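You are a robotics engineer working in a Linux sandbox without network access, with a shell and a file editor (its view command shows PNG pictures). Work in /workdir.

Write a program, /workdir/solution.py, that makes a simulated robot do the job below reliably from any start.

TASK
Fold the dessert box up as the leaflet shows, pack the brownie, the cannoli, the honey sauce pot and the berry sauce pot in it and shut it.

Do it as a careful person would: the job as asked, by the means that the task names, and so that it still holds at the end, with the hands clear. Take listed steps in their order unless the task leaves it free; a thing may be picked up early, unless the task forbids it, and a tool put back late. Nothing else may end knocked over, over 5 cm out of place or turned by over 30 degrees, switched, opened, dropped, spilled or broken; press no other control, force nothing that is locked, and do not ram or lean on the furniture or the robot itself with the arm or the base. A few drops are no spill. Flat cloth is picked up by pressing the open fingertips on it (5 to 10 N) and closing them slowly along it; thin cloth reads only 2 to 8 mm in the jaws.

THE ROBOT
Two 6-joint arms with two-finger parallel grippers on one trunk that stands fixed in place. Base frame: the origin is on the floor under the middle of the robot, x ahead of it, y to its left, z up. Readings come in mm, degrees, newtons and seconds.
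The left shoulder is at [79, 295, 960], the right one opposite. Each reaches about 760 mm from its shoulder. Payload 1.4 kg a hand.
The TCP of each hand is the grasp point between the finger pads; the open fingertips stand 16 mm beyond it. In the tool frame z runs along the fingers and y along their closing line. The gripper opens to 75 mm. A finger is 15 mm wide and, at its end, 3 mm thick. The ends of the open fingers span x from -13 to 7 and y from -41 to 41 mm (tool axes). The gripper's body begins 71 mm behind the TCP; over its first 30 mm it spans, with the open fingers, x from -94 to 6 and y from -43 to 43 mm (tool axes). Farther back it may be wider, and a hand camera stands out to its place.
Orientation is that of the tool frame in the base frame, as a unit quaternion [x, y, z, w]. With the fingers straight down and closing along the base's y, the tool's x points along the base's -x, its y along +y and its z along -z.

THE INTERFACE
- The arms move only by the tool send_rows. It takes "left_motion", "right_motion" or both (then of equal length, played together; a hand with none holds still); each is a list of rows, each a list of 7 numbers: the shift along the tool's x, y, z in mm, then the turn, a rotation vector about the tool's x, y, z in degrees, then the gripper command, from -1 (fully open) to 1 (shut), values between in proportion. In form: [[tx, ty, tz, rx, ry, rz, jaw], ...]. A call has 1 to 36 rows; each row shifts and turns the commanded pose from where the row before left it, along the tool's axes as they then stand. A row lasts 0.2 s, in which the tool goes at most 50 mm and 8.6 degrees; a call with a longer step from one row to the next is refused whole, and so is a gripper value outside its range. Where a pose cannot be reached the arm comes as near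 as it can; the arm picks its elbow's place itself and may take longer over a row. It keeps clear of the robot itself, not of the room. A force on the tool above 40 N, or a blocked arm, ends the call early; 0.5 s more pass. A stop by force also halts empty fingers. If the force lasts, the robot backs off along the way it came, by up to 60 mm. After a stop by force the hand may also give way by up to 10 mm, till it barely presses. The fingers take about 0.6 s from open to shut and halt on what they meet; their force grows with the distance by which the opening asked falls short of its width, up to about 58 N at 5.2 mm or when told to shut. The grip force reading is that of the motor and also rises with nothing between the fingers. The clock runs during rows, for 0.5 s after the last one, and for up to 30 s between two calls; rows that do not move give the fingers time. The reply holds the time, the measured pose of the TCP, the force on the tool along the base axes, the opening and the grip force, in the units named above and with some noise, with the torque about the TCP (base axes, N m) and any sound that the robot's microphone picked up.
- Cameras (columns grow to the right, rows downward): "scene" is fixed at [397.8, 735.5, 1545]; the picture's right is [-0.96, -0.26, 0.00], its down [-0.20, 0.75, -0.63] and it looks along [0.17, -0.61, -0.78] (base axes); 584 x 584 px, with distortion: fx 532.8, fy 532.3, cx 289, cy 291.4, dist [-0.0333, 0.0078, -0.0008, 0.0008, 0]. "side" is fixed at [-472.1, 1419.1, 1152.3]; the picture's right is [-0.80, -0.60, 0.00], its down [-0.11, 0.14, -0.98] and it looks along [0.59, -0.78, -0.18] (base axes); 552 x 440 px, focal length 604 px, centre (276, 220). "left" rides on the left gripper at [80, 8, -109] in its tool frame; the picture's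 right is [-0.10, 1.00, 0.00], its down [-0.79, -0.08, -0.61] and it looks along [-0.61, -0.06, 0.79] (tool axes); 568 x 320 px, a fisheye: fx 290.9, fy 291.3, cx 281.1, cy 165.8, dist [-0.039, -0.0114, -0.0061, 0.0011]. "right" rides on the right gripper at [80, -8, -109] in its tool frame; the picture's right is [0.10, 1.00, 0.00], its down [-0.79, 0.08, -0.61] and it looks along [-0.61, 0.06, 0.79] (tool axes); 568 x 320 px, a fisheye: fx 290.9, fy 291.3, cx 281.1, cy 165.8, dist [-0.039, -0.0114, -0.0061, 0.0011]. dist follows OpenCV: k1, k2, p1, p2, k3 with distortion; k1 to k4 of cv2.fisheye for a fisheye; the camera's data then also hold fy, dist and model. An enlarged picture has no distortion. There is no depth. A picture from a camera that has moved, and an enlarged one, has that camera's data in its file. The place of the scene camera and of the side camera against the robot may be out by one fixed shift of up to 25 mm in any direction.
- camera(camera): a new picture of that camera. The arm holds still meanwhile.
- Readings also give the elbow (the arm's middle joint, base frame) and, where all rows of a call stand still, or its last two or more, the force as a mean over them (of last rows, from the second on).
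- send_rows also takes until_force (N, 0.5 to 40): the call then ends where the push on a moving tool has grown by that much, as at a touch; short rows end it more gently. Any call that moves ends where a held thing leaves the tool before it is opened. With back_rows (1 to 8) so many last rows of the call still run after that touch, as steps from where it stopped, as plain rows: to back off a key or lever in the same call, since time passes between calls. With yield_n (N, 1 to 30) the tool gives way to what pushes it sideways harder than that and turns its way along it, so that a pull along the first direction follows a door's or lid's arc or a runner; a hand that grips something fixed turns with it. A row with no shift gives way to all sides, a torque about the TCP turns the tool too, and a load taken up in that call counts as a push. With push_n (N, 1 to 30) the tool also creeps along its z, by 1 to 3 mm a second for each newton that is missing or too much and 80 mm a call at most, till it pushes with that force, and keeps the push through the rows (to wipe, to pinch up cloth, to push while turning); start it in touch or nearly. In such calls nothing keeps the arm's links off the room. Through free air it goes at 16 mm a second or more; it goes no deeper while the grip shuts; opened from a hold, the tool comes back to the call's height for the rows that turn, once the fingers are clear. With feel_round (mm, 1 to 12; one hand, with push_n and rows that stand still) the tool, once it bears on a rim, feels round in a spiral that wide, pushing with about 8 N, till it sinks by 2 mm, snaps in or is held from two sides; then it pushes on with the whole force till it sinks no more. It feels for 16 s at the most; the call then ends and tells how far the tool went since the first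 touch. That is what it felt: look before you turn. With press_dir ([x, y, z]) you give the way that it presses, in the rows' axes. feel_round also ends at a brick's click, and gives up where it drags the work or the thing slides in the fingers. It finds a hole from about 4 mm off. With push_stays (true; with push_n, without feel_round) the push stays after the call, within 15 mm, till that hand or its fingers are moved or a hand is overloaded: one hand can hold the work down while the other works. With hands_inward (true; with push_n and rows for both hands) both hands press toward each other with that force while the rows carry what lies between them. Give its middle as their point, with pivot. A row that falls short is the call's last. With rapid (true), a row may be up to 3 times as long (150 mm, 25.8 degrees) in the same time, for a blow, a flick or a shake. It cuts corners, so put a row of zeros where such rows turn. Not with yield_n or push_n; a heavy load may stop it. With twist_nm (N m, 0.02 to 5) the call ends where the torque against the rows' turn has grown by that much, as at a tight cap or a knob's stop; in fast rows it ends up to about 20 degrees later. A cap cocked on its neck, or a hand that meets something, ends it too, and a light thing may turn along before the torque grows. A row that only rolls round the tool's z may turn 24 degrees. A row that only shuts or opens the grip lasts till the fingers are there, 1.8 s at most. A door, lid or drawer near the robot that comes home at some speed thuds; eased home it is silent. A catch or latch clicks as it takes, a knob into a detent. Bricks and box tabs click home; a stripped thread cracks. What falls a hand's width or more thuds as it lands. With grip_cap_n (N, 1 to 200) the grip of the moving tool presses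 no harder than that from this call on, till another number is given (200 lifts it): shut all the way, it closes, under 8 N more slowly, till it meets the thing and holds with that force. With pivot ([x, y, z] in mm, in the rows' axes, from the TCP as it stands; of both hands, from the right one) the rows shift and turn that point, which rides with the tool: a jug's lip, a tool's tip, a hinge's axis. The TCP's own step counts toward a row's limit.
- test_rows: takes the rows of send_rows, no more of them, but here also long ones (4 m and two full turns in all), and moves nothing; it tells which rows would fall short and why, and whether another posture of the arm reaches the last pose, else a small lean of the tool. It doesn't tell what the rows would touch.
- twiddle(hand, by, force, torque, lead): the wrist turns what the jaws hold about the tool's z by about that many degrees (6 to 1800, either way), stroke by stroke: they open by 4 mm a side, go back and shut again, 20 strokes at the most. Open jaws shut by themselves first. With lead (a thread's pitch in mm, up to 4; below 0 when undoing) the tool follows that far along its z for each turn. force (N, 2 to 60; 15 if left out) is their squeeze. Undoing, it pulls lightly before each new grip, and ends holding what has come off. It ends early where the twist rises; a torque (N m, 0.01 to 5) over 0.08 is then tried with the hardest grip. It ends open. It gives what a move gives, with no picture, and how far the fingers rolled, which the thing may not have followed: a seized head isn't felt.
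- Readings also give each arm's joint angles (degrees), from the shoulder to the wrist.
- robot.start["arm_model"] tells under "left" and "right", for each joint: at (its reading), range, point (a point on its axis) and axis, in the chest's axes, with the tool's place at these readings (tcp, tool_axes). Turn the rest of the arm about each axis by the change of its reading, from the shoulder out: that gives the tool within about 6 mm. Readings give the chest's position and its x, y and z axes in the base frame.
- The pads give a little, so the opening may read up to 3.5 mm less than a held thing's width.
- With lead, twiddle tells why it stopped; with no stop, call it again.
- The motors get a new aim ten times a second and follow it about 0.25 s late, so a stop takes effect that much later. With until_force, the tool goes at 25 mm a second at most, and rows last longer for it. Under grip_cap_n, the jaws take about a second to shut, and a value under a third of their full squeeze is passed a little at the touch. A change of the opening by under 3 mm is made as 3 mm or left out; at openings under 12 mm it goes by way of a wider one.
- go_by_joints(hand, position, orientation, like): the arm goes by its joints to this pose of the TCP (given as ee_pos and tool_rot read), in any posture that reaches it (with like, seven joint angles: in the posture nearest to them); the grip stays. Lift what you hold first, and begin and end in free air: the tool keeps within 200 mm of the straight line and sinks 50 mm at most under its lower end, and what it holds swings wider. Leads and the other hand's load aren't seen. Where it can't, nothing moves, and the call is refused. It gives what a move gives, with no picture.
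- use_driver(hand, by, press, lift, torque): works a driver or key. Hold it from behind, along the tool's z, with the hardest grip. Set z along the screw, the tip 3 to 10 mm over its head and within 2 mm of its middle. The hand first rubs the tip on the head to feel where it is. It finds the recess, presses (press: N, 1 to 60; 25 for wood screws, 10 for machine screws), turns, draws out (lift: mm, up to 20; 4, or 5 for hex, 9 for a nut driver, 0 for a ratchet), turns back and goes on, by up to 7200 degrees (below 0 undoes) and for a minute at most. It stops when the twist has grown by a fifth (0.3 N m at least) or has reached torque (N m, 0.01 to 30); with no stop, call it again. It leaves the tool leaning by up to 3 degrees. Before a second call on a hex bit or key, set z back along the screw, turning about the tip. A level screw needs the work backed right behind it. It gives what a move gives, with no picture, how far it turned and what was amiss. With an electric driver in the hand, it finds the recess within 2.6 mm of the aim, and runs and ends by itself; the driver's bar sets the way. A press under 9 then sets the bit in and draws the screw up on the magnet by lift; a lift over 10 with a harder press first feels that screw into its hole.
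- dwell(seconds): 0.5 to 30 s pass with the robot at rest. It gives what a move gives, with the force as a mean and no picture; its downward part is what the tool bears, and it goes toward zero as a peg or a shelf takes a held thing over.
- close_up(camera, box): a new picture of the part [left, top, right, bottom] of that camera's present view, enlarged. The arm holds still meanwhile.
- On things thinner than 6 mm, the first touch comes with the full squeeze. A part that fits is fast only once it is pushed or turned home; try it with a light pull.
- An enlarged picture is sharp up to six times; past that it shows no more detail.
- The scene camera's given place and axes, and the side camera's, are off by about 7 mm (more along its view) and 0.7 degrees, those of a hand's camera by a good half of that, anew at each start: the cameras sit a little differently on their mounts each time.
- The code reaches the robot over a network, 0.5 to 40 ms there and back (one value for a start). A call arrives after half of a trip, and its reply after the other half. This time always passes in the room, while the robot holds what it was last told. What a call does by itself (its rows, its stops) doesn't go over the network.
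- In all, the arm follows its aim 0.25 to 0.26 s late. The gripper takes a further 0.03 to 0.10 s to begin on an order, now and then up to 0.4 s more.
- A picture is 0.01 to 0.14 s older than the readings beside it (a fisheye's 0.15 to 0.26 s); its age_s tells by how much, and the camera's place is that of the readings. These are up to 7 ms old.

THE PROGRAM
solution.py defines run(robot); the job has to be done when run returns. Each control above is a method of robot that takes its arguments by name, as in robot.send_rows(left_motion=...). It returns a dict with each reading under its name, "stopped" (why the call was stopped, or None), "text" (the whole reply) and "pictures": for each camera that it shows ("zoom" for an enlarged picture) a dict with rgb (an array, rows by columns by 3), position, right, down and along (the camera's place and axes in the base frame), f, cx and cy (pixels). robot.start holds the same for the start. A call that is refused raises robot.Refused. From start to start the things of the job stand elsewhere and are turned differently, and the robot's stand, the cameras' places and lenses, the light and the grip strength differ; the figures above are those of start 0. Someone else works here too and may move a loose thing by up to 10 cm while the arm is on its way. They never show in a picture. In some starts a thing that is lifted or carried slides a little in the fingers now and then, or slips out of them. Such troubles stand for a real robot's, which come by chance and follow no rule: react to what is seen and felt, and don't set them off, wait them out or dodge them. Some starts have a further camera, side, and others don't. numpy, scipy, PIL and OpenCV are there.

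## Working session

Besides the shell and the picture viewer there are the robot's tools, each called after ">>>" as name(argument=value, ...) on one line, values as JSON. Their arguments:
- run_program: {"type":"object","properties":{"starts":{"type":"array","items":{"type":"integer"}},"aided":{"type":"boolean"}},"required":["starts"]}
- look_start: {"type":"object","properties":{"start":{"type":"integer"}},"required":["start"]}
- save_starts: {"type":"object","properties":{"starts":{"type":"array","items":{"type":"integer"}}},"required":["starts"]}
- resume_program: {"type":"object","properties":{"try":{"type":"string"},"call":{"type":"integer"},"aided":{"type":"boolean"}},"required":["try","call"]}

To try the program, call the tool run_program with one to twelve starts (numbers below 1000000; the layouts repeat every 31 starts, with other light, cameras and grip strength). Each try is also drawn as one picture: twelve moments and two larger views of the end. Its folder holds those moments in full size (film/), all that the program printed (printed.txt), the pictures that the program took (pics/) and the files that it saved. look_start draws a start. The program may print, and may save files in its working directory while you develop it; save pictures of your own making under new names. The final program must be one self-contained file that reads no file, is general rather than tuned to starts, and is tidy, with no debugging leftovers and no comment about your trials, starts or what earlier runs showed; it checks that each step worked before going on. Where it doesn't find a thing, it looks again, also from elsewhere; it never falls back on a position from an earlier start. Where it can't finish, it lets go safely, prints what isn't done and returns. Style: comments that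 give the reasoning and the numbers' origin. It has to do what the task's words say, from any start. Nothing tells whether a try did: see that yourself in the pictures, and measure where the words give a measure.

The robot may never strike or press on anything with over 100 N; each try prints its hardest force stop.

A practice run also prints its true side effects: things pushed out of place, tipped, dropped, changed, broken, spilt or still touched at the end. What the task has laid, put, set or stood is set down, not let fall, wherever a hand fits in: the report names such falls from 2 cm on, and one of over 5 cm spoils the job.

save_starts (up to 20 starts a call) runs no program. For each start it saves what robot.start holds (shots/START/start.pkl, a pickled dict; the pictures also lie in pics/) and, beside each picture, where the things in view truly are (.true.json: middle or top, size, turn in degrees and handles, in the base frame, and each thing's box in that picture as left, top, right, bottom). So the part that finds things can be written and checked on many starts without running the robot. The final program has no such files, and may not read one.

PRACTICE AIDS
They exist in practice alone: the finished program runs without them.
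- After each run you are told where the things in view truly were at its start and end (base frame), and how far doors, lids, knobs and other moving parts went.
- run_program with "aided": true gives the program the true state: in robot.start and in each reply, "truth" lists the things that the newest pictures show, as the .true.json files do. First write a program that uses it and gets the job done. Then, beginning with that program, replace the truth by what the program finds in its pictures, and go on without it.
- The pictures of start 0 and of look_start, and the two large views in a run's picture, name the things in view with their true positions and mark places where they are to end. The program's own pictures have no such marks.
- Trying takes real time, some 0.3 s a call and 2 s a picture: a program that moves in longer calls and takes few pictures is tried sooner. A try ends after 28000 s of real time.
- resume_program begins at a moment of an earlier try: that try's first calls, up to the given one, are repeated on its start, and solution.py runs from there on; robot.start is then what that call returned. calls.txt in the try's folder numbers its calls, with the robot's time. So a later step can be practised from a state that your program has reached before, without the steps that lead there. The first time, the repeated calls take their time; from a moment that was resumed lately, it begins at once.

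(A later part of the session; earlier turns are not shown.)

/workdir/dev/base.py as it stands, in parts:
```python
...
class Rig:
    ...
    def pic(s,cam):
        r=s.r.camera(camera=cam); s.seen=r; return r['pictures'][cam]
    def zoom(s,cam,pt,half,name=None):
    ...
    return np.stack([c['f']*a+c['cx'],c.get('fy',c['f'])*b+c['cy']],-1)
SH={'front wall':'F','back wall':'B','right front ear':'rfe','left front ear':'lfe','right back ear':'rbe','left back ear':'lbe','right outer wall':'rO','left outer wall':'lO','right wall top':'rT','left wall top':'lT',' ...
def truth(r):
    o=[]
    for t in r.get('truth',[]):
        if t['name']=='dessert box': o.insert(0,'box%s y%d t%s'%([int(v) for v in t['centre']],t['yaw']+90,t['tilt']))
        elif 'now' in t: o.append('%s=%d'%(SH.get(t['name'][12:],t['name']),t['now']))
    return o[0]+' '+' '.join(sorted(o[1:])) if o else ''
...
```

```bash
cd /workdir; cat > dev/c0_core.py <<'EOF'
import numpy as np
import cv2
from scipy.ndimage import map_coordinates
from scipy.optimize import least_squares

X, Y, Z = np.eye(3)
TABLE = 740.0      # height of the table top; the hands are calibrated against what lies on it
CARD = 2.8         # thickness of the board


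class Failed(Exception):
    """A step could not be brought to its end."""


# ---------------------------------------------------------------- geometry

def unit(v):
    v = np.asarray(v, float)
    return v / np.linalg.norm(v)


def cross(a, b):
    a, b = np.asarray(a, float), np.asarray(b, float)
    return a[..., [1, 2, 0]] * b[..., [2, 0, 1]] - a[..., [2, 0, 1]] * b[..., [1, 2, 0]]


def turn(w):
    """Rotation matrix of a rotation vector in degrees."""
    return cv2.Rodrigues(np.radians(np.asarray(w, float)))[0]


def rot(axis, deg):
    return turn(unit(axis) * deg)


def rotvec(R):
    """Rotation vector in degrees of a rotation matrix."""
    v = np.array([R[2, 1] - R[1, 2], R[0, 2] - R[2, 0], R[1, 0] - R[0, 1]]) / 2
    s, c = np.sqrt(v @ v), (np.trace(R) - 1) / 2
    if s < 1e-6:
        return np.degrees(v if c > 0 else cv2.Rodrigues(R)[0].ravel())
    return np.degrees(v * np.arctan2(s, c) / s)


def from_quat(q):
    x, y, z, w = unit(q)
    return np.array([[1 - 2 * (y * y + z * z), 2 * (x * y - z * w), 2 * (x * z + y * w)],
                     [2 * (x * y + z * w), 1 - 2 * (x * x + z * z), 2 * (y * z - x * w)],
                     [2 * (x * z - y * w), 2 * (y * z + x * w), 1 - 2 * (x * x + y * y)]])


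def axes(z, x):
    """Tool orientation with the fingers along z and their straight edge towards x."""
    z, x = unit(z), np.asarray(x, float)
    x = unit(x - z * (x @ z))
    return np.column_stack([x, cross(z, x), z])


def sin(deg):
    return np.sin(np.radians(deg))


def cos(deg):
    return np.cos(np.radians(deg))


DOWN = axes(-Z, -X)


# ---------------------------------------------------------------- arms

JOINTS = [0, 1, 3, 4, 5, 6]     # the readings list seven joints, of which the third is fixed
TIP = 16.0                      # the fingertips stand this far beyond the TCP
# A joint rests short of its aim by friction / stiffness (degrees); the aim leads it by as much.
SLACK = np.array([0.3, 1.6, 0.95, 1.2, 0.95, 1.0])
# Stiffness of the joints (N m / rad), from how far they give under a known push.
STIFF = np.array([80, 80, 80, 10, 10, 10.0])
# Unknown errors of an arm and their likely size: six joint zeros (degrees), shift (mm) and turn
# of the whole arm against the table, shift and turn of the camera on its mount.
ERRORS = np.array([2, 2, 2, 3, 3, 3, 15, 15, 10, .7, .7, 2, 3, 3, 3, .4, .4, .4])


class Arm:
    """Kinematics of one arm. Poses are those of the point midway between the fingertips."""

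    def __init__(self, name, start):
        self.name = name
        model = start['arm_model'][name]
        chest, origin = np.array(start['chest axes']).T, np.array(start['chest position'])
        self.at = np.array(model['at'])[JOINTS]
        self.limits = np.array(model['range'])[JOINTS]
        self.points = np.array(model['point'])[JOINTS] @ chest.T + origin
        self.axes = np.array([unit(chest @ a) for a in np.array(model['axis'])[JOINTS]])
        tool = chest @ np.array(model['tool_axes']).T
        self.R0 = axes(tool[:, 2], tool[:, 0])
        self.p0 = chest @ model['tcp'] + origin + TIP * self.R0[:, 2]
        self.errors = np.zeros(len(ERRORS))
        self.read(start)
        self.aim = self.reading         # the commanded pose, which the rows shift and turn
        self.goal = self.q.copy()       # where the joints are meant to be
        self.way = np.zeros(6)          # the way each joint last went
        self.trim = np.zeros(6)         # what the readings have shown to be missing in the aim
        self.force = np.zeros(3)
        self.gap = self.width

    def read(self, reply):
        R = from_quat(reply[self.name + '_tool_rot'])
        self.reading = np.array(reply[self.name + '_ee_pos']) + TIP * R[:, 2], R
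        self.q = np.array(reply[self.name + '_joint angles'], float)[JOINTS]
        self.width = reply[self.name + '_grip_width']
        self.felt = np.array(reply[self.name + '_force'])

    def chain(self, q):
        """Pose as the robot reckons it, with each joint's place and axis."""
        R, t = np.eye(3), np.zeros(3)
        P, A = np.zeros((6, 3)), np.zeros((6, 3))
        for i in range(6):
            P[i], A[i] = R @ self.points[i] + t, R @ self.axes[i]
            R = R @ turn(self.axes[i] * (q[i] - self.at[i]))
            t = P[i] - R @ self.points[i]
        return R @ self.p0 + t, R @ self.R0, P, A

    def true(self, q, errors=None):
        """The same with the calibrated errors put in."""
        e = self.errors if errors is None else errors
        p, R, P, A = self.chain(q + e[:6])
        W, middle = turn(e[9:12]), np.array([400, 100, TABLE])
        shift = middle + e[6:9] - W @ middle
        return W @ p + shift, W @ R, P @ W.T + shift, A @ W.T

    def pose(self):
        return self.true(self.q)[:2]

    def solve(self, p, R, q):
        """Joint readings that put the fingertips at (p, R), or None if out of range."""
        q = np.array(q, float)
        for _ in range(25):
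            p0, R0, P, A = self.true(q)
            miss = np.r_[p - p0, 200 * np.radians(rotvec(R @ R0.T))]
            if np.abs(miss).max() < 0.05:
                return q
            J = np.vstack([cross(A, p0 - P).T, 200 * A.T])
            step = np.degrees(np.linalg.solve(J.T @ J + 25 * np.eye(6), J.T @ miss))
            q = np.clip(q + step * min(1, 25 / np.abs(step).max()), *self.limits.T)
        return None

    def room(self, q):
        """Degrees left to the nearest joint limit; the stretched elbow counts as one."""
        return min((q - self.limits[:, 0]).min(), (self.limits[:, 1] - q).min(), q[2] - 22)

    def lead(self, q, force):
        """How far the aim must lie beyond the joints for the fingertips to push with this force."""
        p, _, P, A = self.true(q)
        return np.degrees(cross(A, p - P) @ force / 1000 / STIFF)

    def trace(self, path, speed):
        """Joint goals, one for each row, through the poses (p, R[, gap[, force]]) of a path."""
        q, gap, force = self.goal, self.gap, self.force
        p, R = self.true(q)[:2]
        steps = []
        for pose in path:
            p1, R1 = np.asarray(pose[0], float), pose[1]
            gap1 = gap if len(pose) < 3 or pose[2] is None else pose[2]
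            force1 = np.zeros(3) if len(pose) < 4 else np.asarray(pose[3], float)
            w = rotvec(R1 @ R.T)
            n = int(np.ceil(max(np.linalg.norm(p1 - p) / (0.2 * speed), np.linalg.norm(w) / 7, 1e-6)))
            for t in np.arange(1, n + 1) / n:
                q = self.solve(p + t * (p1 - p), turn(t * w) @ R, q)
                if q is None:
                    raise Failed('the %s arm does not reach %s' % (self.name, np.round(p1)))
                steps.append((q, gap1, force + t * (force1 - force)))
            p, R, gap, force = p1, R1, gap1, force1
        return steps

    def rows(self, steps):
        """Rows that lead the joints to these goals against their friction."""
        rows = []
        for q, gap, force in steps:
            change = q - self.goal
            way = np.where(np.abs(change) > 0.08, np.sign(change), self.way)
            self.trim[way != self.way] = 0
            self.goal, self.way, self.gap, self.force = q, way, gap, force
            aim = q + way * SLACK + self.trim + self.lead(q, force)
            p1, R1 = self.chain(np.clip(aim, self.limits[:, 0] + 2, self.limits[:, 1] - 2))[:2]
            p, R = self.aim
            shift, w = (p1 - TIP * R1[:, 2]) - (p - TIP * R[:, 2]), rotvec(R.T @ R1)
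            n = int(np.ceil(max(np.linalg.norm(shift) / 49, np.linalg.norm(w) / 8.5, 1e-6)))
            for i in range(n):
                rows.append([float(v) for v in (*(R @ turn(w * i / n)).T @ shift / n, *w / n,
                                                np.clip(1 - gap / 37.5, -1, 1))])
            self.aim = p1, R1
        return rows


class Rig:
    """The robot: moves the arms along paths and takes pictures."""

    def __init__(self, robot):
        self.robot = robot
        self.left, self.right = Arm('left', robot.start), Arm('right', robot.start)
        self.arms = (self.left, self.right)
        self.reply = robot.start
        self.clicks = 0

    def send(self, rows, **options):
        count = max(map(len, rows.values()))
        rows = {a: r + [[0.0] * 6 + r[-1][6:]] * (count - len(r)) for a, r in rows.items()}
        for i in range(0, count, 36):
            self.reply = self.robot.send_rows(**{a.name + '_motion': r[i:i + 36] for a, r in rows.items()},
                                              **options)
            self.clicks += self.reply['text'].count('click')
            for arm in self.arms:
                arm.read(self.reply)
            if self.reply['stopped']:
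                for arm in rows:     # after a stop the commanded pose is the measured one
                    arm.aim, arm.goal = arm.reading, arm.q.copy()
                    arm.way, arm.trim, arm.force = np.zeros(6), np.zeros(6), np.zeros(3)
                return False
        return True

    def move(self, paths, speed=200, wait=0, **options):
        """Play a path for each of the arms given; wait adds rows at rest."""
        steps = {arm: arm.trace(path, speed) for arm, path in paths.items()}
        return self.send({arm: arm.rows(s + s[-1:] * wait) for arm, s in steps.items()}, **options)

    def settle(self, arms, within=1.5, rounds=3):
        """Work the joints that rest off their goal closer to it. Only for hands in free air."""
        for _ in range(rounds):
            off = [a for a in arms if np.linalg.norm(a.true(a.goal)[0] - a.pose()[0]) > within]
            if not off:
                return
            for arm in off:
                miss = arm.goal - arm.q
                way = np.where(np.abs(miss) > 0.15, np.sign(miss), arm.way)
                arm.trim = np.clip(np.where(way == arm.way, arm.trim + 0.8 * miss, 0), -1.5, 1.5)
                arm.way = way
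            self.send({a: a.rows([(a.goal, a.gap, a.force)]) for a in off})

    def look(self, arm):
        """A picture from this hand's camera, with what is needed to place it."""
        reply = self.robot.camera(camera=arm.name)
        arm.read(reply)
        return hand_view(arm, reply['pictures'][arm.name])


# ---------------------------------------------------------------- cameras

class View:
    """A picture with the place of its camera; the columns of R are right, down and along."""

    def __init__(self, picture):
        self.rgb = picture['rgb']
        self.p = np.array(picture['position'], float)
        self.R = np.column_stack([picture[k] for k in ('right', 'down', 'along')]).astype(float)
        self.f = np.array([picture['f'], picture.get('fy', picture['f'])])
        self.centre = np.array([picture['cx'], picture['cy']])
        self.dist = picture.get('dist')
        self.fisheye = picture.get('model') == 'fisheye'
        self.smooth = cv2.GaussianBlur(self.rgb.astype(np.float32), (0, 0), 0.7)

    def project(self, points, place=None):
        p, R = place or (self.p, self.R)
        x, y, z = np.moveaxis((points - p) @ R, -1, 0)
        k = self.dist
        if self.fisheye:
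            r = np.hypot(x, y) + 1e-9
            t = np.arctan2(r, z)
            t2 = np.minimum(t, 1.3) ** 2
            s = t * (1 + t2 * (k[0] + t2 * (k[1] + t2 * (k[2] + t2 * k[3])))) / r
            a, b = x * s, y * s
        else:
            z = np.maximum(z, 1e-3)
            a, b = x / z, y / z
            if k is not None:
                r2 = np.minimum(a * a + b * b, 1.5)
                g = 1 + r2 * (k[0] + r2 * (k[1] + r2 * k[4]))
                a, b = (a * g + 2 * k[2] * a * b + k[3] * (r2 + 2 * a * a),
                        b * g + k[2] * (r2 + 2 * b * b) + 2 * k[3] * a * b)
        return np.stack([a, b], -1) * self.f + self.centre

    def inside(self, pixels, margin=3):
        size = np.array(self.rgb.shape[1::-1])
        return ((pixels > margin) & (pixels < size - 1 - margin)).all(-1)

    def colours(self, pixels):
        return np.stack([map_coordinates(self.smooth[..., k], [pixels[..., 1], pixels[..., 0]], order=1)
                         for k in range(3)], -1)


def hand_view(arm, picture):
    view = View(picture)
    p, R = arm.reading
    view.arm, view.q, view.width = arm, arm.q.copy(), arm.width
    view.mount = R.T @ (view.p - p), R.T @ view.R
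    view.p, view.R = camera_place(view, arm.errors)
    return view


def camera_place(view, errors):
    p, R = view.arm.true(view.q, errors)[:2]
    return p + R @ (view.mount[0] + errors[12:15]), R @ turn(errors[15:18]) @ view.mount[1]
EOF
cat > dev/c1_flat.py <<'EOF'


# ---------------------------------------------------------------- the flat blank

# Box frame: origin on the table under the middle of the floor, x towards the lid, y to the left.
# Left half of the cut outline in mm, measured in enlarged pictures; only the stretches with
# bare table beside them.
RIM = [[(-129.5, 11), (-129.5, 101)], [(-127.7, 103), (-126.5, 135.6), (-112.4, 160.8), (-70.3, 160.8)],
       [(-61.4, 171.3), (-59.4, 239.4), (-47.5, 239.4)], [(-18.8, 239.4), (18.8, 239.4)],
       [(47.5, 239.4), (59.4, 239.4), (61.4, 171.3)],
       [(70.3, 160.8), (112.4, 160.8), (126.5, 135.6), (127.7, 107)],
       [(139.6, 111.9), (151.5, 125.7), (168.3, 138.6), (185.1, 148), (226.7, 148), (249, 94)],
       [(256.4, 88.1), (292, 88.1)], [(314.8, 65.3), (314.8, 0)]]


def rim_points(step=6):
    """Points along the outline on the card's upper face, and the outward direction at each."""
    points, normals = [], []
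    for line in RIM:
        for a, b in zip(np.array(line[:-1]), np.array(line[1:])):
            n, t = max(1, int(np.linalg.norm(b - a) / step)), unit(b - a)
            for i in range(n):
                x, y = a + (b - a) * (i + 0.5) / n
                points += [(x, y, CARD), (x, -y, CARD)]
                normals += [(-t[1], t[0], 0), (-t[1], -t[0], 0)]
    return np.array(points), np.array(normals)


class Place:
    """Where the box stands on the table."""

    def __init__(self, x, y, yaw):
        self.xya = np.array([x, y, yaw], float)
        self.p, self.R = np.array([x, y, TABLE]), rot(Z, yaw)

    def __call__(self, points):
        return np.asarray(points, float) @ self.R.T + self.p

    def local(self, points):
        return (np.asarray(points, float) - self.p) @ self.R


def find_rim(view, points, normals, reach):
    """Look across each model point for the step from pale card to the bluer table."""
    pixels = view.project(points)
    along = view.project(points + cross(normals, Z)) - pixels
    across = along[:, ::-1] * [-1, 1] / np.linalg.norm(along, axis=1)[:, None]
    across *= np.sign((across * (view.project(points + normals) - pixels)).sum(1))[:, None]
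    s = np.arange(-reach - 2, reach + 2.01, 0.5)
    colour = view.colours(pixels[:, None] + across[:, None] * s[:, None])
    inner, outer = colour[:, :-8], colour[:, 8:]
    tint = lambda c: np.log((c[..., 2] + 5) / (c[..., 0] + 5))
    step = (colour[:, 2:-6, 0] - colour[:, 6:-2, 0]) * (
        (inner.min(-1) > 70) & (tint(inner) < 0.2) & (tint(outer) > np.maximum(tint(inner) + 0.12, 0.05)))
    i, k = np.arange(len(points)), np.clip(step.argmax(1), 1, step.shape[1] - 2)
    a, b, c = step[i, k - 1], step[i, k], step[i, k + 1]
    fine = np.where((a > 0) & (c > 0), 0.25 * (a - c) / (a - 2 * b + c - 1e-6), 0)
    found = pixels + across * (s[4:-4][k] + np.clip(fine, -0.5, 0.5))[:, None]
    return found, across, (b > 15) & view.inside(pixels, 4)


def fit_camera(view, box, reaches=(25, 16, 8, 4, 3), doubt=(10, 4)):
    """Move the camera till the blank's outline lies on the picture; keeps the points that agree."""
    points, normals = rim_points()
    points, normals = box(points), normals @ box.R.T
    p0, R0, x = view.p, view.R, np.zeros(6)
    for reach in reaches:
        found, across, ok = find_rim(view, points, normals, reach)

        def misses(x):
            pixels = view.project(points[ok], (p0 + x[:3], turn(x[3:]) @ R0))
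            return np.r_[((pixels - found[ok]) * across[ok]).sum(1), x / np.repeat(doubt, 3)]
        fit = least_squares(misses, x, loss='cauchy', f_scale=max(0.5, reach / 5))
        x = fit.x
        view.p, view.R = p0 + x[:3], turn(x[3:]) @ R0
    seen = ok.sum()
    ok[ok] = np.abs(fit.fun[:-6]) < 1
    view.rim = points[ok], found[ok], across[ok]
    return ok.sum() > max(40, 0.8 * seen)


def calibrate(arm, views):
    """Find the arm's errors from its pictures of the blank."""
    def misses(errors):
        out = [errors / ERRORS]
        for view in views:
            points, found, across = view.rim
            miss = ((view.project(points, camera_place(view, errors)) - found) * across).sum(1)
            out.append(miss * np.sqrt(12 / len(miss)))     # play in the joints: a picture is worth 12 points
        return np.concatenate(out)
    fit = least_squares(misses, arm.errors, x_scale=ERRORS)
    arm.errors = fit.x
    return np.sqrt((fit.fun[len(ERRORS):] ** 2).sum() / 12 / len(views))
EOF
cat > dev/dbg.py <<'EOF'


import pickle, os, time
np.set_printoptions(precision=1, suppress=True, linewidth=200)
SH={'front wall':'F','back wall':'B','right front ear':'rfe','left front ear':'lfe','right back ear':'rbe','left back ear':'lbe','right outer wall':'rO','left outer wall':'lO','right wall top':'rT','left wall top':'lT','right inner wall':'rI','left inner wall':'lI','lid':'lid','tuck flap':'tuck','right lid wing':'rw','left lid wing':'lw'}
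def angles(r): return {SH.get(t['name'][12:],t['name']):t['now'] for t in r.get('truth',[]) if 'now' in t}
def truth(r,thr=0.8):
    b=[t for t in r.get('truth',[]) if t['name']=='dessert box']
    if not b: return ''
    t=b[0]
    return 'box(%d,%d,%d,y%d,t%s) '%(*t['centre'],t['yaw']+90,t['tilt'])+' '.join('%s=%.0f'%kv for kv in sorted(angles(r).items()) if abs(kv[1])>thr)
def truebox(r):
    b=[t for t in r['truth'] if t['name']=='dessert box'][0]
    return Place(b['centre'][0],b['centre'][1],b['yaw']+90)
def montage(ims,name,cols=3,size=440):
    ims=[cv2.resize(i,(size,int(size*i.shape[0]/i.shape[1])),interpolation=cv2.INTER_AREA) for i in ims]
    H=max(i.shape[0] for i in ims); ims=[np.pad(i,((0,H-i.shape[0]),(0,0),(0,0))) for i in ims]
    for k,i in enumerate(ims): cv2.putText(i,str(k),(4,20),0,0.7,(255,255,0),2)
    while len(ims)%cols: ims.append(np.zeros_like(ims[0]))
    cv2.imwrite(name+'.png',np.vstack([np.hstack(ims[i:i+cols]) for i in range(0,len(ims),cols)])[:,:,::-1])
def dzoom(robot,view,cam,pt,half):
    u=view.project(np.array([pt],float))[0]; h=half*view.f[0]/np.linalg.norm(np.array(pt)-view.p); H,W=view.rgb.shape[:2]
    r=robot.close_up(camera=cam,box=[float(max(0,u[0]-h)),float(max(0,u[1]-h)),float(min(W,u[0]+h)),float(min(H,u[1]+h))])
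    return r['pictures']['zoom']
def startno():
    import re
    return int(re.findall(r'start(\d+)',os.getcwd())[-1])
EOF
cat > dev/an5.py <<'EOF'
exec(open('/workdir/dev/c0_core.py').read()+open('/workdir/dev/c1_flat.py').read()+open('/workdir/dev/dbg.py').read())
st,log=pickle.load(open('/workdir/runs/007_start25/log.pkl','rb')); box=Place(365,120,-7); cal={}
for h in ('left','right'):
    arm=Arm(h,st); V=[]
    for l in log:
        if l['h']==h and 'pic' in l:
            arm.read(l['r']); v=hand_view(arm,l['pic'])
            if fit_camera(v,box): V.append(v)
    t=time.time(); r=calibrate(arm,V); print(h,len(V),round(r,2),arm.errors,round(time.time()-t,1)); full=arm.errors.copy(); cal[h]=full
    for n in (2,3,5,8):
        es=[]
        for k in range(4):
            arm.errors=0*full; calibrate(arm,[V[i] for i in np.random.default_rng(k).permutation(len(V))[:n]])
            es.append(np.mean([np.linalg.norm(arm.true(v.q)[0]-arm.true(v.q,full)[0]) for v in V]))
        print(n,np.array(es))
pickle.dump(cal,open('/workdir/dev/cal25.pkl','wb'))
EOF
python3 dev/an5.py
```

```text
left 22 0.93 [ 0.9  0.2  0.9 -3.9  2.5  1.  -7.4  0.1  6.3 -0.4 -0.5 -0.4  2.  -2.8 -4.  -0.5  0.1  0.1] 0.3
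2 [5.1 5.9 1.7 2.7]
3 [2.9 1.2 2.1 2.6]
5 [3.3 2.  4.1 2.4]
8 [2.2 2.1 1.4 1.5]
right 21 1.09 [-0.7  0.4  0.8 -1.2 -1.9  2.8  1.4 -2.7  2.8 -0.1 -0.3 -0.3  1.3 -1.8 -4.2 -0.1 -0.2  0.1] 0.2
2 [5.9 6.3 6.  5.8]
3 [2.  5.6 6.1 3.7]
5 [2.6 1.1 2.2 3.8]
8 [2.  2.4 2.  1.6]
```

```bash
cd /workdir; cat >> dev/dbg.py <<'EOF'
def variant():
    for k in range(20):
        try: os.mkdir('/workdir/dev/lock/%d'%k); return k
        except FileExistsError: pass
class Lab:
    def __init__(s,robot,cal=None):
        s.robot=robot; s.g=Rig(robot); s.box=truebox(robot.start); s.ims=[]
        if cal:
            for a in s.g.arms: a.errors=pickle.load(open(cal,'rb'))[a.name]
        s.cams={c:View(robot.start['pictures'][c]) for c in ('scene','side') if c in robot.start['pictures']}
    def P(s,p,R,gap=None,F=(0,0,0),fy=0,fx=0):
        R=s.box.R@R
        return (s.box(p)-R@[fx,fy,0],R,gap,s.box.R@np.array(F,float))
    def go(s,arm,path,tag='',speed=150,settle=False,fy=0,fx=0,**kw):
        s.g.move({arm:path},speed,**kw)
        if settle: s.g.settle([arm])
        s.rep(arm,tag,fy,fx)
    def rep(s,arm,tag='',fy=0,fx=0):
        p,R=arm.pose(); r=s.g.reply
        extra=[x for x in r['text'].split('\n') if not x.startswith(('left_','right_','chest','time_s','left joints','right joints'))]
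        print('%.0f'%r['time_s'],tag,arm.name[0],s.box.local(p+R@[fx,fy,0]),'e',(p-arm.true(arm.goal)[0])@s.box.R,'F',arm.felt@s.box.R,'w',arm.width,truth(r),*extra)
    def shot(s,p,half=150,cam='side'):
        s.ims.append(dzoom(s.robot,s.cams[cam],cam,s.box(p),half)['rgb']); montage(s.ims,'m')
EOF
cat > mk.sh <<'EOF'
#!/bin/bash
cd /workdir/dev; rm -rf lock; mkdir lock; cat "$@" > ../solution.py; python3 -m py_compile ../solution.py
EOF
cat > dev/e4.py <<'EOF'
def run(robot):
    L=Lab(robot,'/workdir/dev/cal25.pkl'); g=L.g; l,r=g.arms; P=L.P; v=variant(); print('variant',v)
    RH=rot(X,30)@DOWN
    hp=[(25,-55,0),(0,-50,0),(30,-50,0)][v]
    L.go(r,[P((hp[0],hp[1],130),RH,0),P((hp[0],hp[1],20),RH),P((hp[0],hp[1],3),RH,0,(0,0,-6))],'hold',speed=200)
    if v==0:
        R=axes((sin(20),0,-cos(20)),Y); fy=-15 if R[0,1]>0 else 15
        A=lambda a,rad,F=0,y=60,R=R:P((-64-rad*cos(a),y,1.4+rad*sin(a)),R,30,F*np.array([cos(a),0,-sin(a)]),fy)
        L.go(l,[P((-140,60,120),R,30,fy=fy),P((-138,60,15),R,30,fy=fy)],'above',settle=True,fy=fy)
        L.go(l,[P((-138,60,0),R,30,(0,0,-0.5),fy=fy)],'down',speed=40,fy=fy)
        L.go(l,[P((-129.5,60,0),R,30,(4,0,0),fy=fy)],'in',speed=20,fy=fy)
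        L.shot((-120,60,10),60)
        for a0 in (0,15,30,45): L.go(l,[A(a0+d,65.5,4) for d in (5,10,15)],'arc%d'%(a0+15),speed=40,fy=fy)
        L.shot((-90,30,40),120)
        L.go(l,[A(60,80),A(30,90)],'release',fy=fy); 
        g.reply=robot.dwell(seconds=4); print(truth(g.reply))
        L.go(l,[P((-145,60,3),R,30,fy=fy),P((-115,60,3),R,30,fy=fy)],'under',speed=60,fy=fy)
        R2=axes((sin(45),0,-cos(45)),Y)
        for top in (90,110,130):
            L.go(l,[A(a,50,0,R=R2) for a in range(30,top+1,10)],'push%d'%top,speed=80,fy=fy)
            if top==130: L.shot((-60,30,40),120)
            L.go(l,[A(a,50,0,R=R2) for a in range(top,25,-20)],'back',speed=100,fy=fy)
        g.reply=robot.dwell(seconds=8); print(truth(g.reply)); L.shot((-60,30,40),120)
    if v==1:
        R=axes((0,-sin(20),-cos(20)),-X); fy=15
        A=lambda a,rad,F=0,c=171,R=R:P((0,c+rad*cos(a),1.4+rad*sin(a)),R,30,-F*np.array([0,cos(a),sin(a)]),fy)
        L.go(l,[P((0,250,120),R,30,fy=fy),P((0,248,15),R,30,fy=fy)],'above',settle=True,fy=fy)
        L.go(l,[P((0,248,0),R,30,(0,0,-0.5),fy=fy)],'down',speed=40,fy=fy)
        L.go(l,[P((0,239.4,0),R,30,(0,-3,0),fy=fy)],'in',speed=20,fy=fy)
        L.shot((0,230,10),60)
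        for a0 in (0,15,30,45): L.go(l,[A(a0+d,68.4,3) for d in (5,10,15)],'arc%d'%(a0+15),speed=40,fy=fy)
        L.shot((0,190,40),120)
        L.go(l,[A(60,85),A(30,95)],'release',fy=fy)
        R2=axes((0,-sin(50),-cos(50)),-X)
        L.go(l,[P((0,255,4),R2,30,fy=fy),P((0,215,4),R2,30,fy=fy)],'under',speed=60,fy=fy)
        for a in (20,40,60,80,95): L.go(l,[A(a,95 if a<30 else 85,0,103,R2)],'push%d'%a,speed=80,fy=fy)
        L.shot((0,120,60),120)
        for y,z,RR in ((70,85,R2),(55,70,R),(55,45,R),(70,25,DOWN),(90,20,DOWN)): L.go(l,[P((0,y,z),RR,30,fy=fy)],'roll',speed=80,fy=fy)
        L.shot((0,100,40),120)
        L.go(l,[P((0,60,30),DOWN,30,fy=fy),P((0,60,120),DOWN,30,fy=fy)],'up',fy=fy);L.shot((0,100,40),120)
    if v==2:
        R=axes((0.3,-sin(20),-cos(20)),-X); fy=15
        A=lambda a,F=0:P((64+140*cos(a),148,1.4+140*sin(a)),R,30,(0,-F,0),fy)
        L.go(l,[P((204,158,120),R,30,fy=fy),P((204,157,15),R,30,fy=fy)],'above',settle=True,fy=fy)
        L.go(l,[P((204,157,0),R,30,(0,0,-0.5),fy=fy)],'down',speed=40,fy=fy)
        L.go(l,[A(0,3)],'in',speed=20,fy=fy)
        for a0 in (0,6,12,18): L.go(l,[A(a0+d,3) for d in (3,6)],'arc%d'%(a0+6),speed=40,fy=fy)
        L.shot((170,60,40),160)
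        L.go(l,[P((192,170,60),R,30,fy=fy)],'release',fy=fy)
        L.shot((170,60,40),160)
EOF
./mk.sh c0_core.py c1_flat.py dbg.py e4.py
```

```text
(no output)
```

>>> run_program(starts=[25,25,25], aided=true)

```text
start 25: the program ran to its end; ended at 45 s after 25 calls; force stops 0; side effects: dessert box is still touched; picture: runs/008_start25/film.png
truly, at the start (base frame, mm): dessert box middle [365.0, 120.0, 741.0], turned -97.0 degrees; brownie middle [402.0, -265.0, 762.0], turned 85.0 degrees; dessert box inside top [369.0, 119.0, 743.0], turned -97.0 degrees; cannoli middle [328.0, -278.0, 763.0], turned 97.0 degrees; honey sauce pot middle [479.0, -297.0, 762.0], turned 93.0 degrees; berry sauce pot middle [541.0, -239.0, 762.0], turned 93.0 degrees; dessert board middle [438.0, -273.0, 746.0], turned 93.0 degrees; dessert box right front ear middle [255.0, 3.0, 741.0], turned to -0.0 degrees (shut 90.0, open 0.0); dessert box front wall middle [269.0, 131.0, 741.0], turned to 0.0 degrees (shut 90.0, open 0.0); dessert box right outer wall middle [349.0, -15.0, 741.0], turned to 0.0 degrees (shut 90.0, open 0.0); dessert box right wall top middle [345.0, -51.0, 741.0], turned to 0.0 degrees (shut 90.0, open 0.0); dessert box right inner wall middle [341.0, -86.0, 741.0], turned to 0.0 degrees (shut 90.0, open 0.0); dessert box right back ear middle [445.0, -19.0, 741.0], turned to 0.0 degrees (shut 90.0, open 0.0); dessert box left front ear middle [285.0, 258.0, 741.0], turned to -0.0 degrees (shut 90.0, open 0.0); dessert box back wall middle [461.0, 109.0, 741.0], turned to -0.0 degrees (shut 90.0, open 0.0); dessert box left outer wall middle [380.0, 255.0, 741.0], turned to 0.0 degrees (shut 90.0, open 0.0)
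truly, at the end (base frame, mm): dessert box middle [365.0, 121.0, 741.0], turned -97.0 degrees; brownie middle [402.0, -265.0, 762.0], turned 85.0 degrees; dessert box inside top [369.0, 121.0, 743.0], turned -97.0 degrees; cannoli middle [328.0, -278.0, 763.0], turned 97.0 degrees; honey sauce pot middle [479.0, -297.0, 762.0], turned 93.0 degrees; berry sauce pot middle [541.0, -239.0, 762.0], turned 93.0 degrees; dessert box right outer wall middle [349.0, -14.0, 741.0], turned to 0.0 degrees (shut 90.0, open 0.0); dessert box right wall top middle [345.0, -50.0, 741.0], turned to -0.0 degrees (shut 90.0, open 0.0); dessert box right back ear middle [445.0, -18.0, 742.0], turned to 0.0 degrees (shut 90.0, open 0.0); dessert box back wall middle [461.0, 110.0, 741.0], turned to 0.0 degrees (shut 90.0, open 0.0); dessert box right front ear middle [256.0, 4.0, 742.0], turned to -0.0 degrees (shut 90.0, open 0.0); dessert box front wall middle [269.0, 132.0, 742.0], turned to 0.0 degrees (shut 90.0, open 0.0); dessert box right inner wall middle [341.0, -85.0, 742.0], turned to -0.0 degrees (shut 90.0, open 0.0); dessert box left front ear middle [285.0, 260.0, 742.0], turned to 0.0 degrees (shut 90.0, open 0.0); dessert box left outer wall middle [380.0, 256.0, 741.0], turned to -0.0 degrees (shut 90.0, open 0.0); dessert box right lid wing middle [543.0, -16.0, 742.0], turned to 0.0 degrees (shut 90.0, open 0.0)
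truly, parts that move: dessert box right front ear turns from 90 (shut) to 0 (open) degrees: -0 at the start, -0 to -0 on the way, -0 at the end; dessert box front wall turns from 90 (shut) to 0 (open) degrees: 0 at the start, 0 to 0 on the way, 0 at the end; dessert box right outer wall turns from 90 (shut) to 0 (open) degrees: 0 at the start, 0 to 0 on the way, 0 at the end; dessert box right wall top turns from 90 (shut) to 0 (open) degrees: 0 at the start, 0 to 0 on the way, -0 at the end; dessert box right inner wall turns from 90 (shut) to 0 (open) degrees: 0 at the start, 0 to 0 on the way, -0 at the end; dessert box right back ear turns from 90 (shut) to 0 (open) degrees: 0 at the start, 0 to 0 on the way, 0 at the end; dessert box left front ear turns from 90 (shut) to 0 (open) degrees: -0 at the start, -0 to -0 on the way, 0 at the end; dessert box back wall turns from 90 (shut) to 0 (open) degrees: -0 at the start, -0 to -0 on the way, 0 at the end
variant 0
3 hold r [  8.7 -68.2  -0.4] e [-16.3 -13.2  -3.4] F [-1.7 -4.4 11.5] w 0.0 box(365,120,741,y-7,t0) 
9 above l [-149.8   70.4   73.2] e [-11.6  10.2  57.7] F [ 0.3 -2.   2.2] w 30.4 box(365,120,741,y-7,t0) 
10 down l [-152.8   72.8   61.6] e [-14.6  12.7  61. ] F [-1.7 -1.2  3.1] w 30.4 box(365,120,741,y-7,t0) 
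11 in l [-108.    45.8   69.2] e [ 21.1 -14.1  70. ] F [-3.9  1.8  0.2] w 30.4 box(365,120,741,y-7,t0) 
13 arc15 l [-101.6   43.5   95.4] e [ 25.2 -16.2  78.1] F [-0.2 -0.6 -3.5] w 30.4 box(365,120,741,y-7,t0) 
14 arc30 l [-98.9  46.9 110.2] e [ 21.4 -12.8  77. ] F [-0.  -1.3 -4.5] w 30.4 box(365,120,741,y-7,t0) 
15 arc45 l [-95.8  51.6 121.1] e [14.3 -8.3 74. ] F [-1.4 -1.2 -4.3] w 30.4 box(365,120,741,y-7,t0) 
16 arc60 l [-94.2  57.  122.9] e [ 2.5 -3.  64.7] F [-4.6  1.9 -1.7] w 30.4 box(365,120,741,y-7,t0) 
17 release l [-138.3   56.3  120.9] e [ 3.6 -3.8 74.6] F [ 3.8 -2.2  1.1] w 30.4 box(365,120,741,y-7,t0) 
box(365,120,741,y-7,t0) 
24 under l [-124.8   67.4   68.8] e [-9.6  7.2 65.2] F [-4.3  2.1  0. ] w 30.4 box(365,120,741,y-7,t0) 
26 push90 l [-67.   61.9 115.2] e [-2.7  1.7 63.5] F [-3.5  1.1  0.6] w 30.4 box(365,121,741,y-7,t0) 
28 back l [-108.1   60.5   96.2] e [-0.7  0.4 69.7] F [1.1 1.1 2.8] w 30.4 box(365,121,741,y-7,t0) 
30 push110 l [-50.4  61.1 111.1] e [-3.3  1.  62.5] F [-5.1  2.1  0.1] w 30.4 box(365,121,741,y-7,t0) 
32 back l [-108.9   61.4   95.2] e [-1.4  1.1 68.6] F [1.6 1.3 3.5] w 30.4 box(365,121,741,y-7,t0) 
35 push130 l [-34.2  60.6 104.6] e [-2.1  0.5 64.7] F [-5.2  1.8  1.1] w 30.4 box(365,121,741,y-7,t0) 
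36 back l [-111.3   62.1   94.8] e [-3.8  1.9 68.2] F [1.3 1.8 4.1] w 30.4 box(365,121,741,y-7,t0) 
box(365,121,741,y-7,t0)
```

```bash
cd /workdir
python3 - <<'EOF'
import re
s=open('/workdir/dev/c0_core.py').read()
s=s.replace("""            self.clicks += self.reply['text'].count('click')
""","""            self.clicks += self.reply['text'].count('click')
            note(self.reply)
""")
open('/workdir/dev/c0_core.py','w').write(s)
s=open('/workdir/dev/dbg.py').read()
s=s.replace("""        extra=[x for x in r['text'].split('\\n') if not x.startswith(('left_','right_','chest','time_s','left joints','right joints'))]
""","").replace(",*extra)",")")
s=s.replace("""        if cal:
            for a in s.g.arms: a.errors=pickle.load(open(cal,'rb'))[a.name]
""","""        cal='/workdir/dev/cal%d.pkl'%startno()
        if os.path.exists(cal):
            for a in s.g.arms: a.errors=pickle.load(open(cal,'rb'))[a.name]
            s.g.move({a:[parked(a)] for a in s.g.arms},240)
        else:
            s.g.move({a:[parked(a)] for a in s.g.arms},240)
            for a in s.g.arms[::-1]: survey(s.g,a,s.box)
            pickle.dump({a.name:a.errors for a in s.g.arms},open(cal,'wb'))
""")
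s+='''def note(r):
    extra=[x for x in r['text'].split('\\n') if not x.startswith(('left_','right_','chest','time_s','left joints','right joints','stops so far'))]
    if extra: print('  !!',r['time_s'],*extra)
'''
open('/workdir/dev/dbg.py','w').write(s)
EOF
cat >> dev/c1_flat.py <<'EOF'


def parked(arm):
    """A pose out of the other arm's way and out of the view of the box."""
    side = np.sign(arm.points[0, 1])
    return np.array([270, side * 430, TABLE + 200]), rot(Z, side * 20) @ DOWN


def survey(rig, arm, box, count=6):
    """Look at the blank in postures as unlike as can be, and calibrate the arm by these pictures."""
    rng = np.random.default_rng(0)
    heading = np.degrees(np.arctan2(*(box.p - arm.points[0])[1::-1]))
    options = []
    for _ in range(150):
        R = rot(Z, heading) @ turn([rng.uniform(-30, 30), rng.uniform(-40, 15), 0]) @ rot(Z, rng.uniform(-85, 85)) @ DOWN
        sight = R @ [-0.61, 0, 0.79]     # the hand camera's line of sight
        camera = box([rng.uniform(-40, 80), rng.uniform(-100, 100), 0]) - sight * rng.uniform(260, 330)
        p = camera - R @ [80, 0, -109 - TIP]
        if p[2] < TABLE + 90 or camera[2] < TABLE + 130 or not 230 < p[0] < box.p[0] + 120 or sight[2] > -0.55:
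            continue
        q = arm.solve(p, R, arm.goal)
        if q is not None and arm.room(q) > 8:
            options.append(q)
    chosen = [min(options, key=lambda q: np.abs(q - arm.goal).max())]
    while len(chosen) < count:
        chosen.append(max(options, key=lambda q: min(np.linalg.norm((q - c) * [1, 1, 1, 1, 1, 0.6]) for c in chosen)))
    views = []
    while chosen:
        q = chosen.pop(int(np.argmin([np.abs(q - arm.goal).max() for q in chosen])))
        rig.swing({arm: q}, wait=2)
        view = rig.look(arm)
        if fit_camera(view, box, (25, 16, 8, 4, 3) if len(views) < 2 else (10, 5, 3)):
            views.append(view)
            miss = calibrate(arm, views)
    print(arm.name, len(views), round(miss, 2), arm.errors)
    rig.swing({arm: arm.solve(*parked(arm), arm.goal)})
    arm.views = views
EOF
python3 - <<'EOF'
s=open('/workdir/dev/c0_core.py').read()
s=s.replace('''    def settle(self''','''    def swing(self, goals, wait=0):
        """Go to these joint readings in a straight line in joint space."""
        steps = {}
        for arm, q in goals.items():
            n = 1
            while True:     # as few rows as keep each within the robot's limits
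                line = [arm.goal + (q - arm.goal) * t for t in np.arange(n + 1) / n]
                poses = [arm.chain(v)[:2] for v in line]
                worst = max(max(np.linalg.norm(b[0] - a[0]) / 45, np.linalg.norm(rotvec(b[1] @ a[1].T)) / 8)
                            for a, b in zip(poses, poses[1:]))
                if worst <= 1:
                    break
                n = max(n + 1, int(n * worst))
            steps[arm] = [(v, arm.gap, np.zeros(3)) for v in line[1:] + line[-1:] * wait]
        return self.send({arm: arm.rows(s) for arm, s in steps.items()})

    def settle(self''')
open('/workdir/dev/c0_core.py','w').write(s)
s=open('/workdir/dev/e4.py').read()
s=s.replace("v=variant()","v=startno()//31").replace("Lab(robot,'/workdir/dev/cal25.pkl')","Lab(robot)")
open('/workdir/dev/e4.py','w').write(s)
EOF
cat > dev/fake.py <<'EOF'
"""Ideal kinematic stand-in: catches reach errors before a real try."""
import sys,pickle,json,glob,os
import numpy as np
ns={}; exec(compile(open('/workdir/solution.py').read(),'solution.py','exec'),ns)
s=int(sys.argv[1]); st=pickle.load(open(f'/workdir/shots/{s%31}/start.pkl','rb'))
st['truth']=json.load(open(f'/workdir/shots/{s%31}/pics/000_scene.true.json'))['things']
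from scipy.spatial.transform import Rotation as Rot
class R:
    class Refused(Exception): pass
    start=st
    def __init__(s): s.a={h:ns['Arm'](h,st) for h in('left','right')}; s.r=dict(st); s.r['text']='time_s'; s.n=0
    def send_rows(s,**k):
        s.r=dict(s.r); s.n+=1
        for h,a in s.a.items():
            rows=k.get(h+'_motion')
            if not rows: continue
            p=np.array(s.r[h+'_ee_pos']); Q=ns['from_quat'](s.r[h+'_tool_rot']); n=len(rows)
            for w in rows:
                assert np.linalg.norm(w[:3])<=50 and np.linalg.norm(w[3:6])<=8.6
                p=p+Q@w[:3]; Q=Q@ns['turn'](w[3:6]); q=a.solve(p+16*Q[:,2],Q,a.q)
                if q is None: print('  FAKE unreachable',h,p,a.q)
                else: a.q=q
            s.r[h+'_ee_pos']=list(p); s.r[h+'_tool_rot']=list(Rot.from_matrix(Q).as_quat()); s.r[h+'_joint angles']=list(np.insert(a.q,2,0)); s.r[h+'_grip_width']=(1-rows[-1][6])*37.5
        s.r['time_s']+=0.2*n+0.5; return s.r
    def dwell(s,seconds): s.r['time_s']+=seconds; return s.r
    def camera(s,camera): return s.r
    def close_up(s,camera,box): return dict(s.r,pictures={'zoom':st['pictures']['scene']})
ns['startno']=lambda:s; ns['montage']=lambda *a,**k:None
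if 'Lab' in ns:
    init=ns['Lab'].__init__
    def li(self,robot):
        self.robot=robot; self.g=ns['Rig'](robot); self.box=ns['truebox'](st); self.ims=[]; self.cams={c:ns['View'](st['pictures'][c]) for c in('scene','side')}
        self.g.move({a:[ns['parked'](a)] for a in self.g.arms},240)
    ns['Lab'].__init__=li
    if len(sys.argv)<3: ns['Lab'].rep=lambda *a,**k:None
os.chdir('/tmp'); r=R(); ns['run'](r); print('fake ok',s,round(r.r['time_s']),'s',r.n,'calls')
EOF
./mk.sh c0_core.py c1_flat.py dbg.py e4.py; for s in 25 56 87; do python3 dev/fake.py $s 2>&1 | tail -4; done
```

```text
variant 0
box(365,120,741,y-7,t0) 
box(365,120,741,y-7,t0) 
fake ok 25 46 s 20 calls
variant 1
fake ok 56 32 s 25 calls
variant 2
fake ok 87 18 s 13 calls
```

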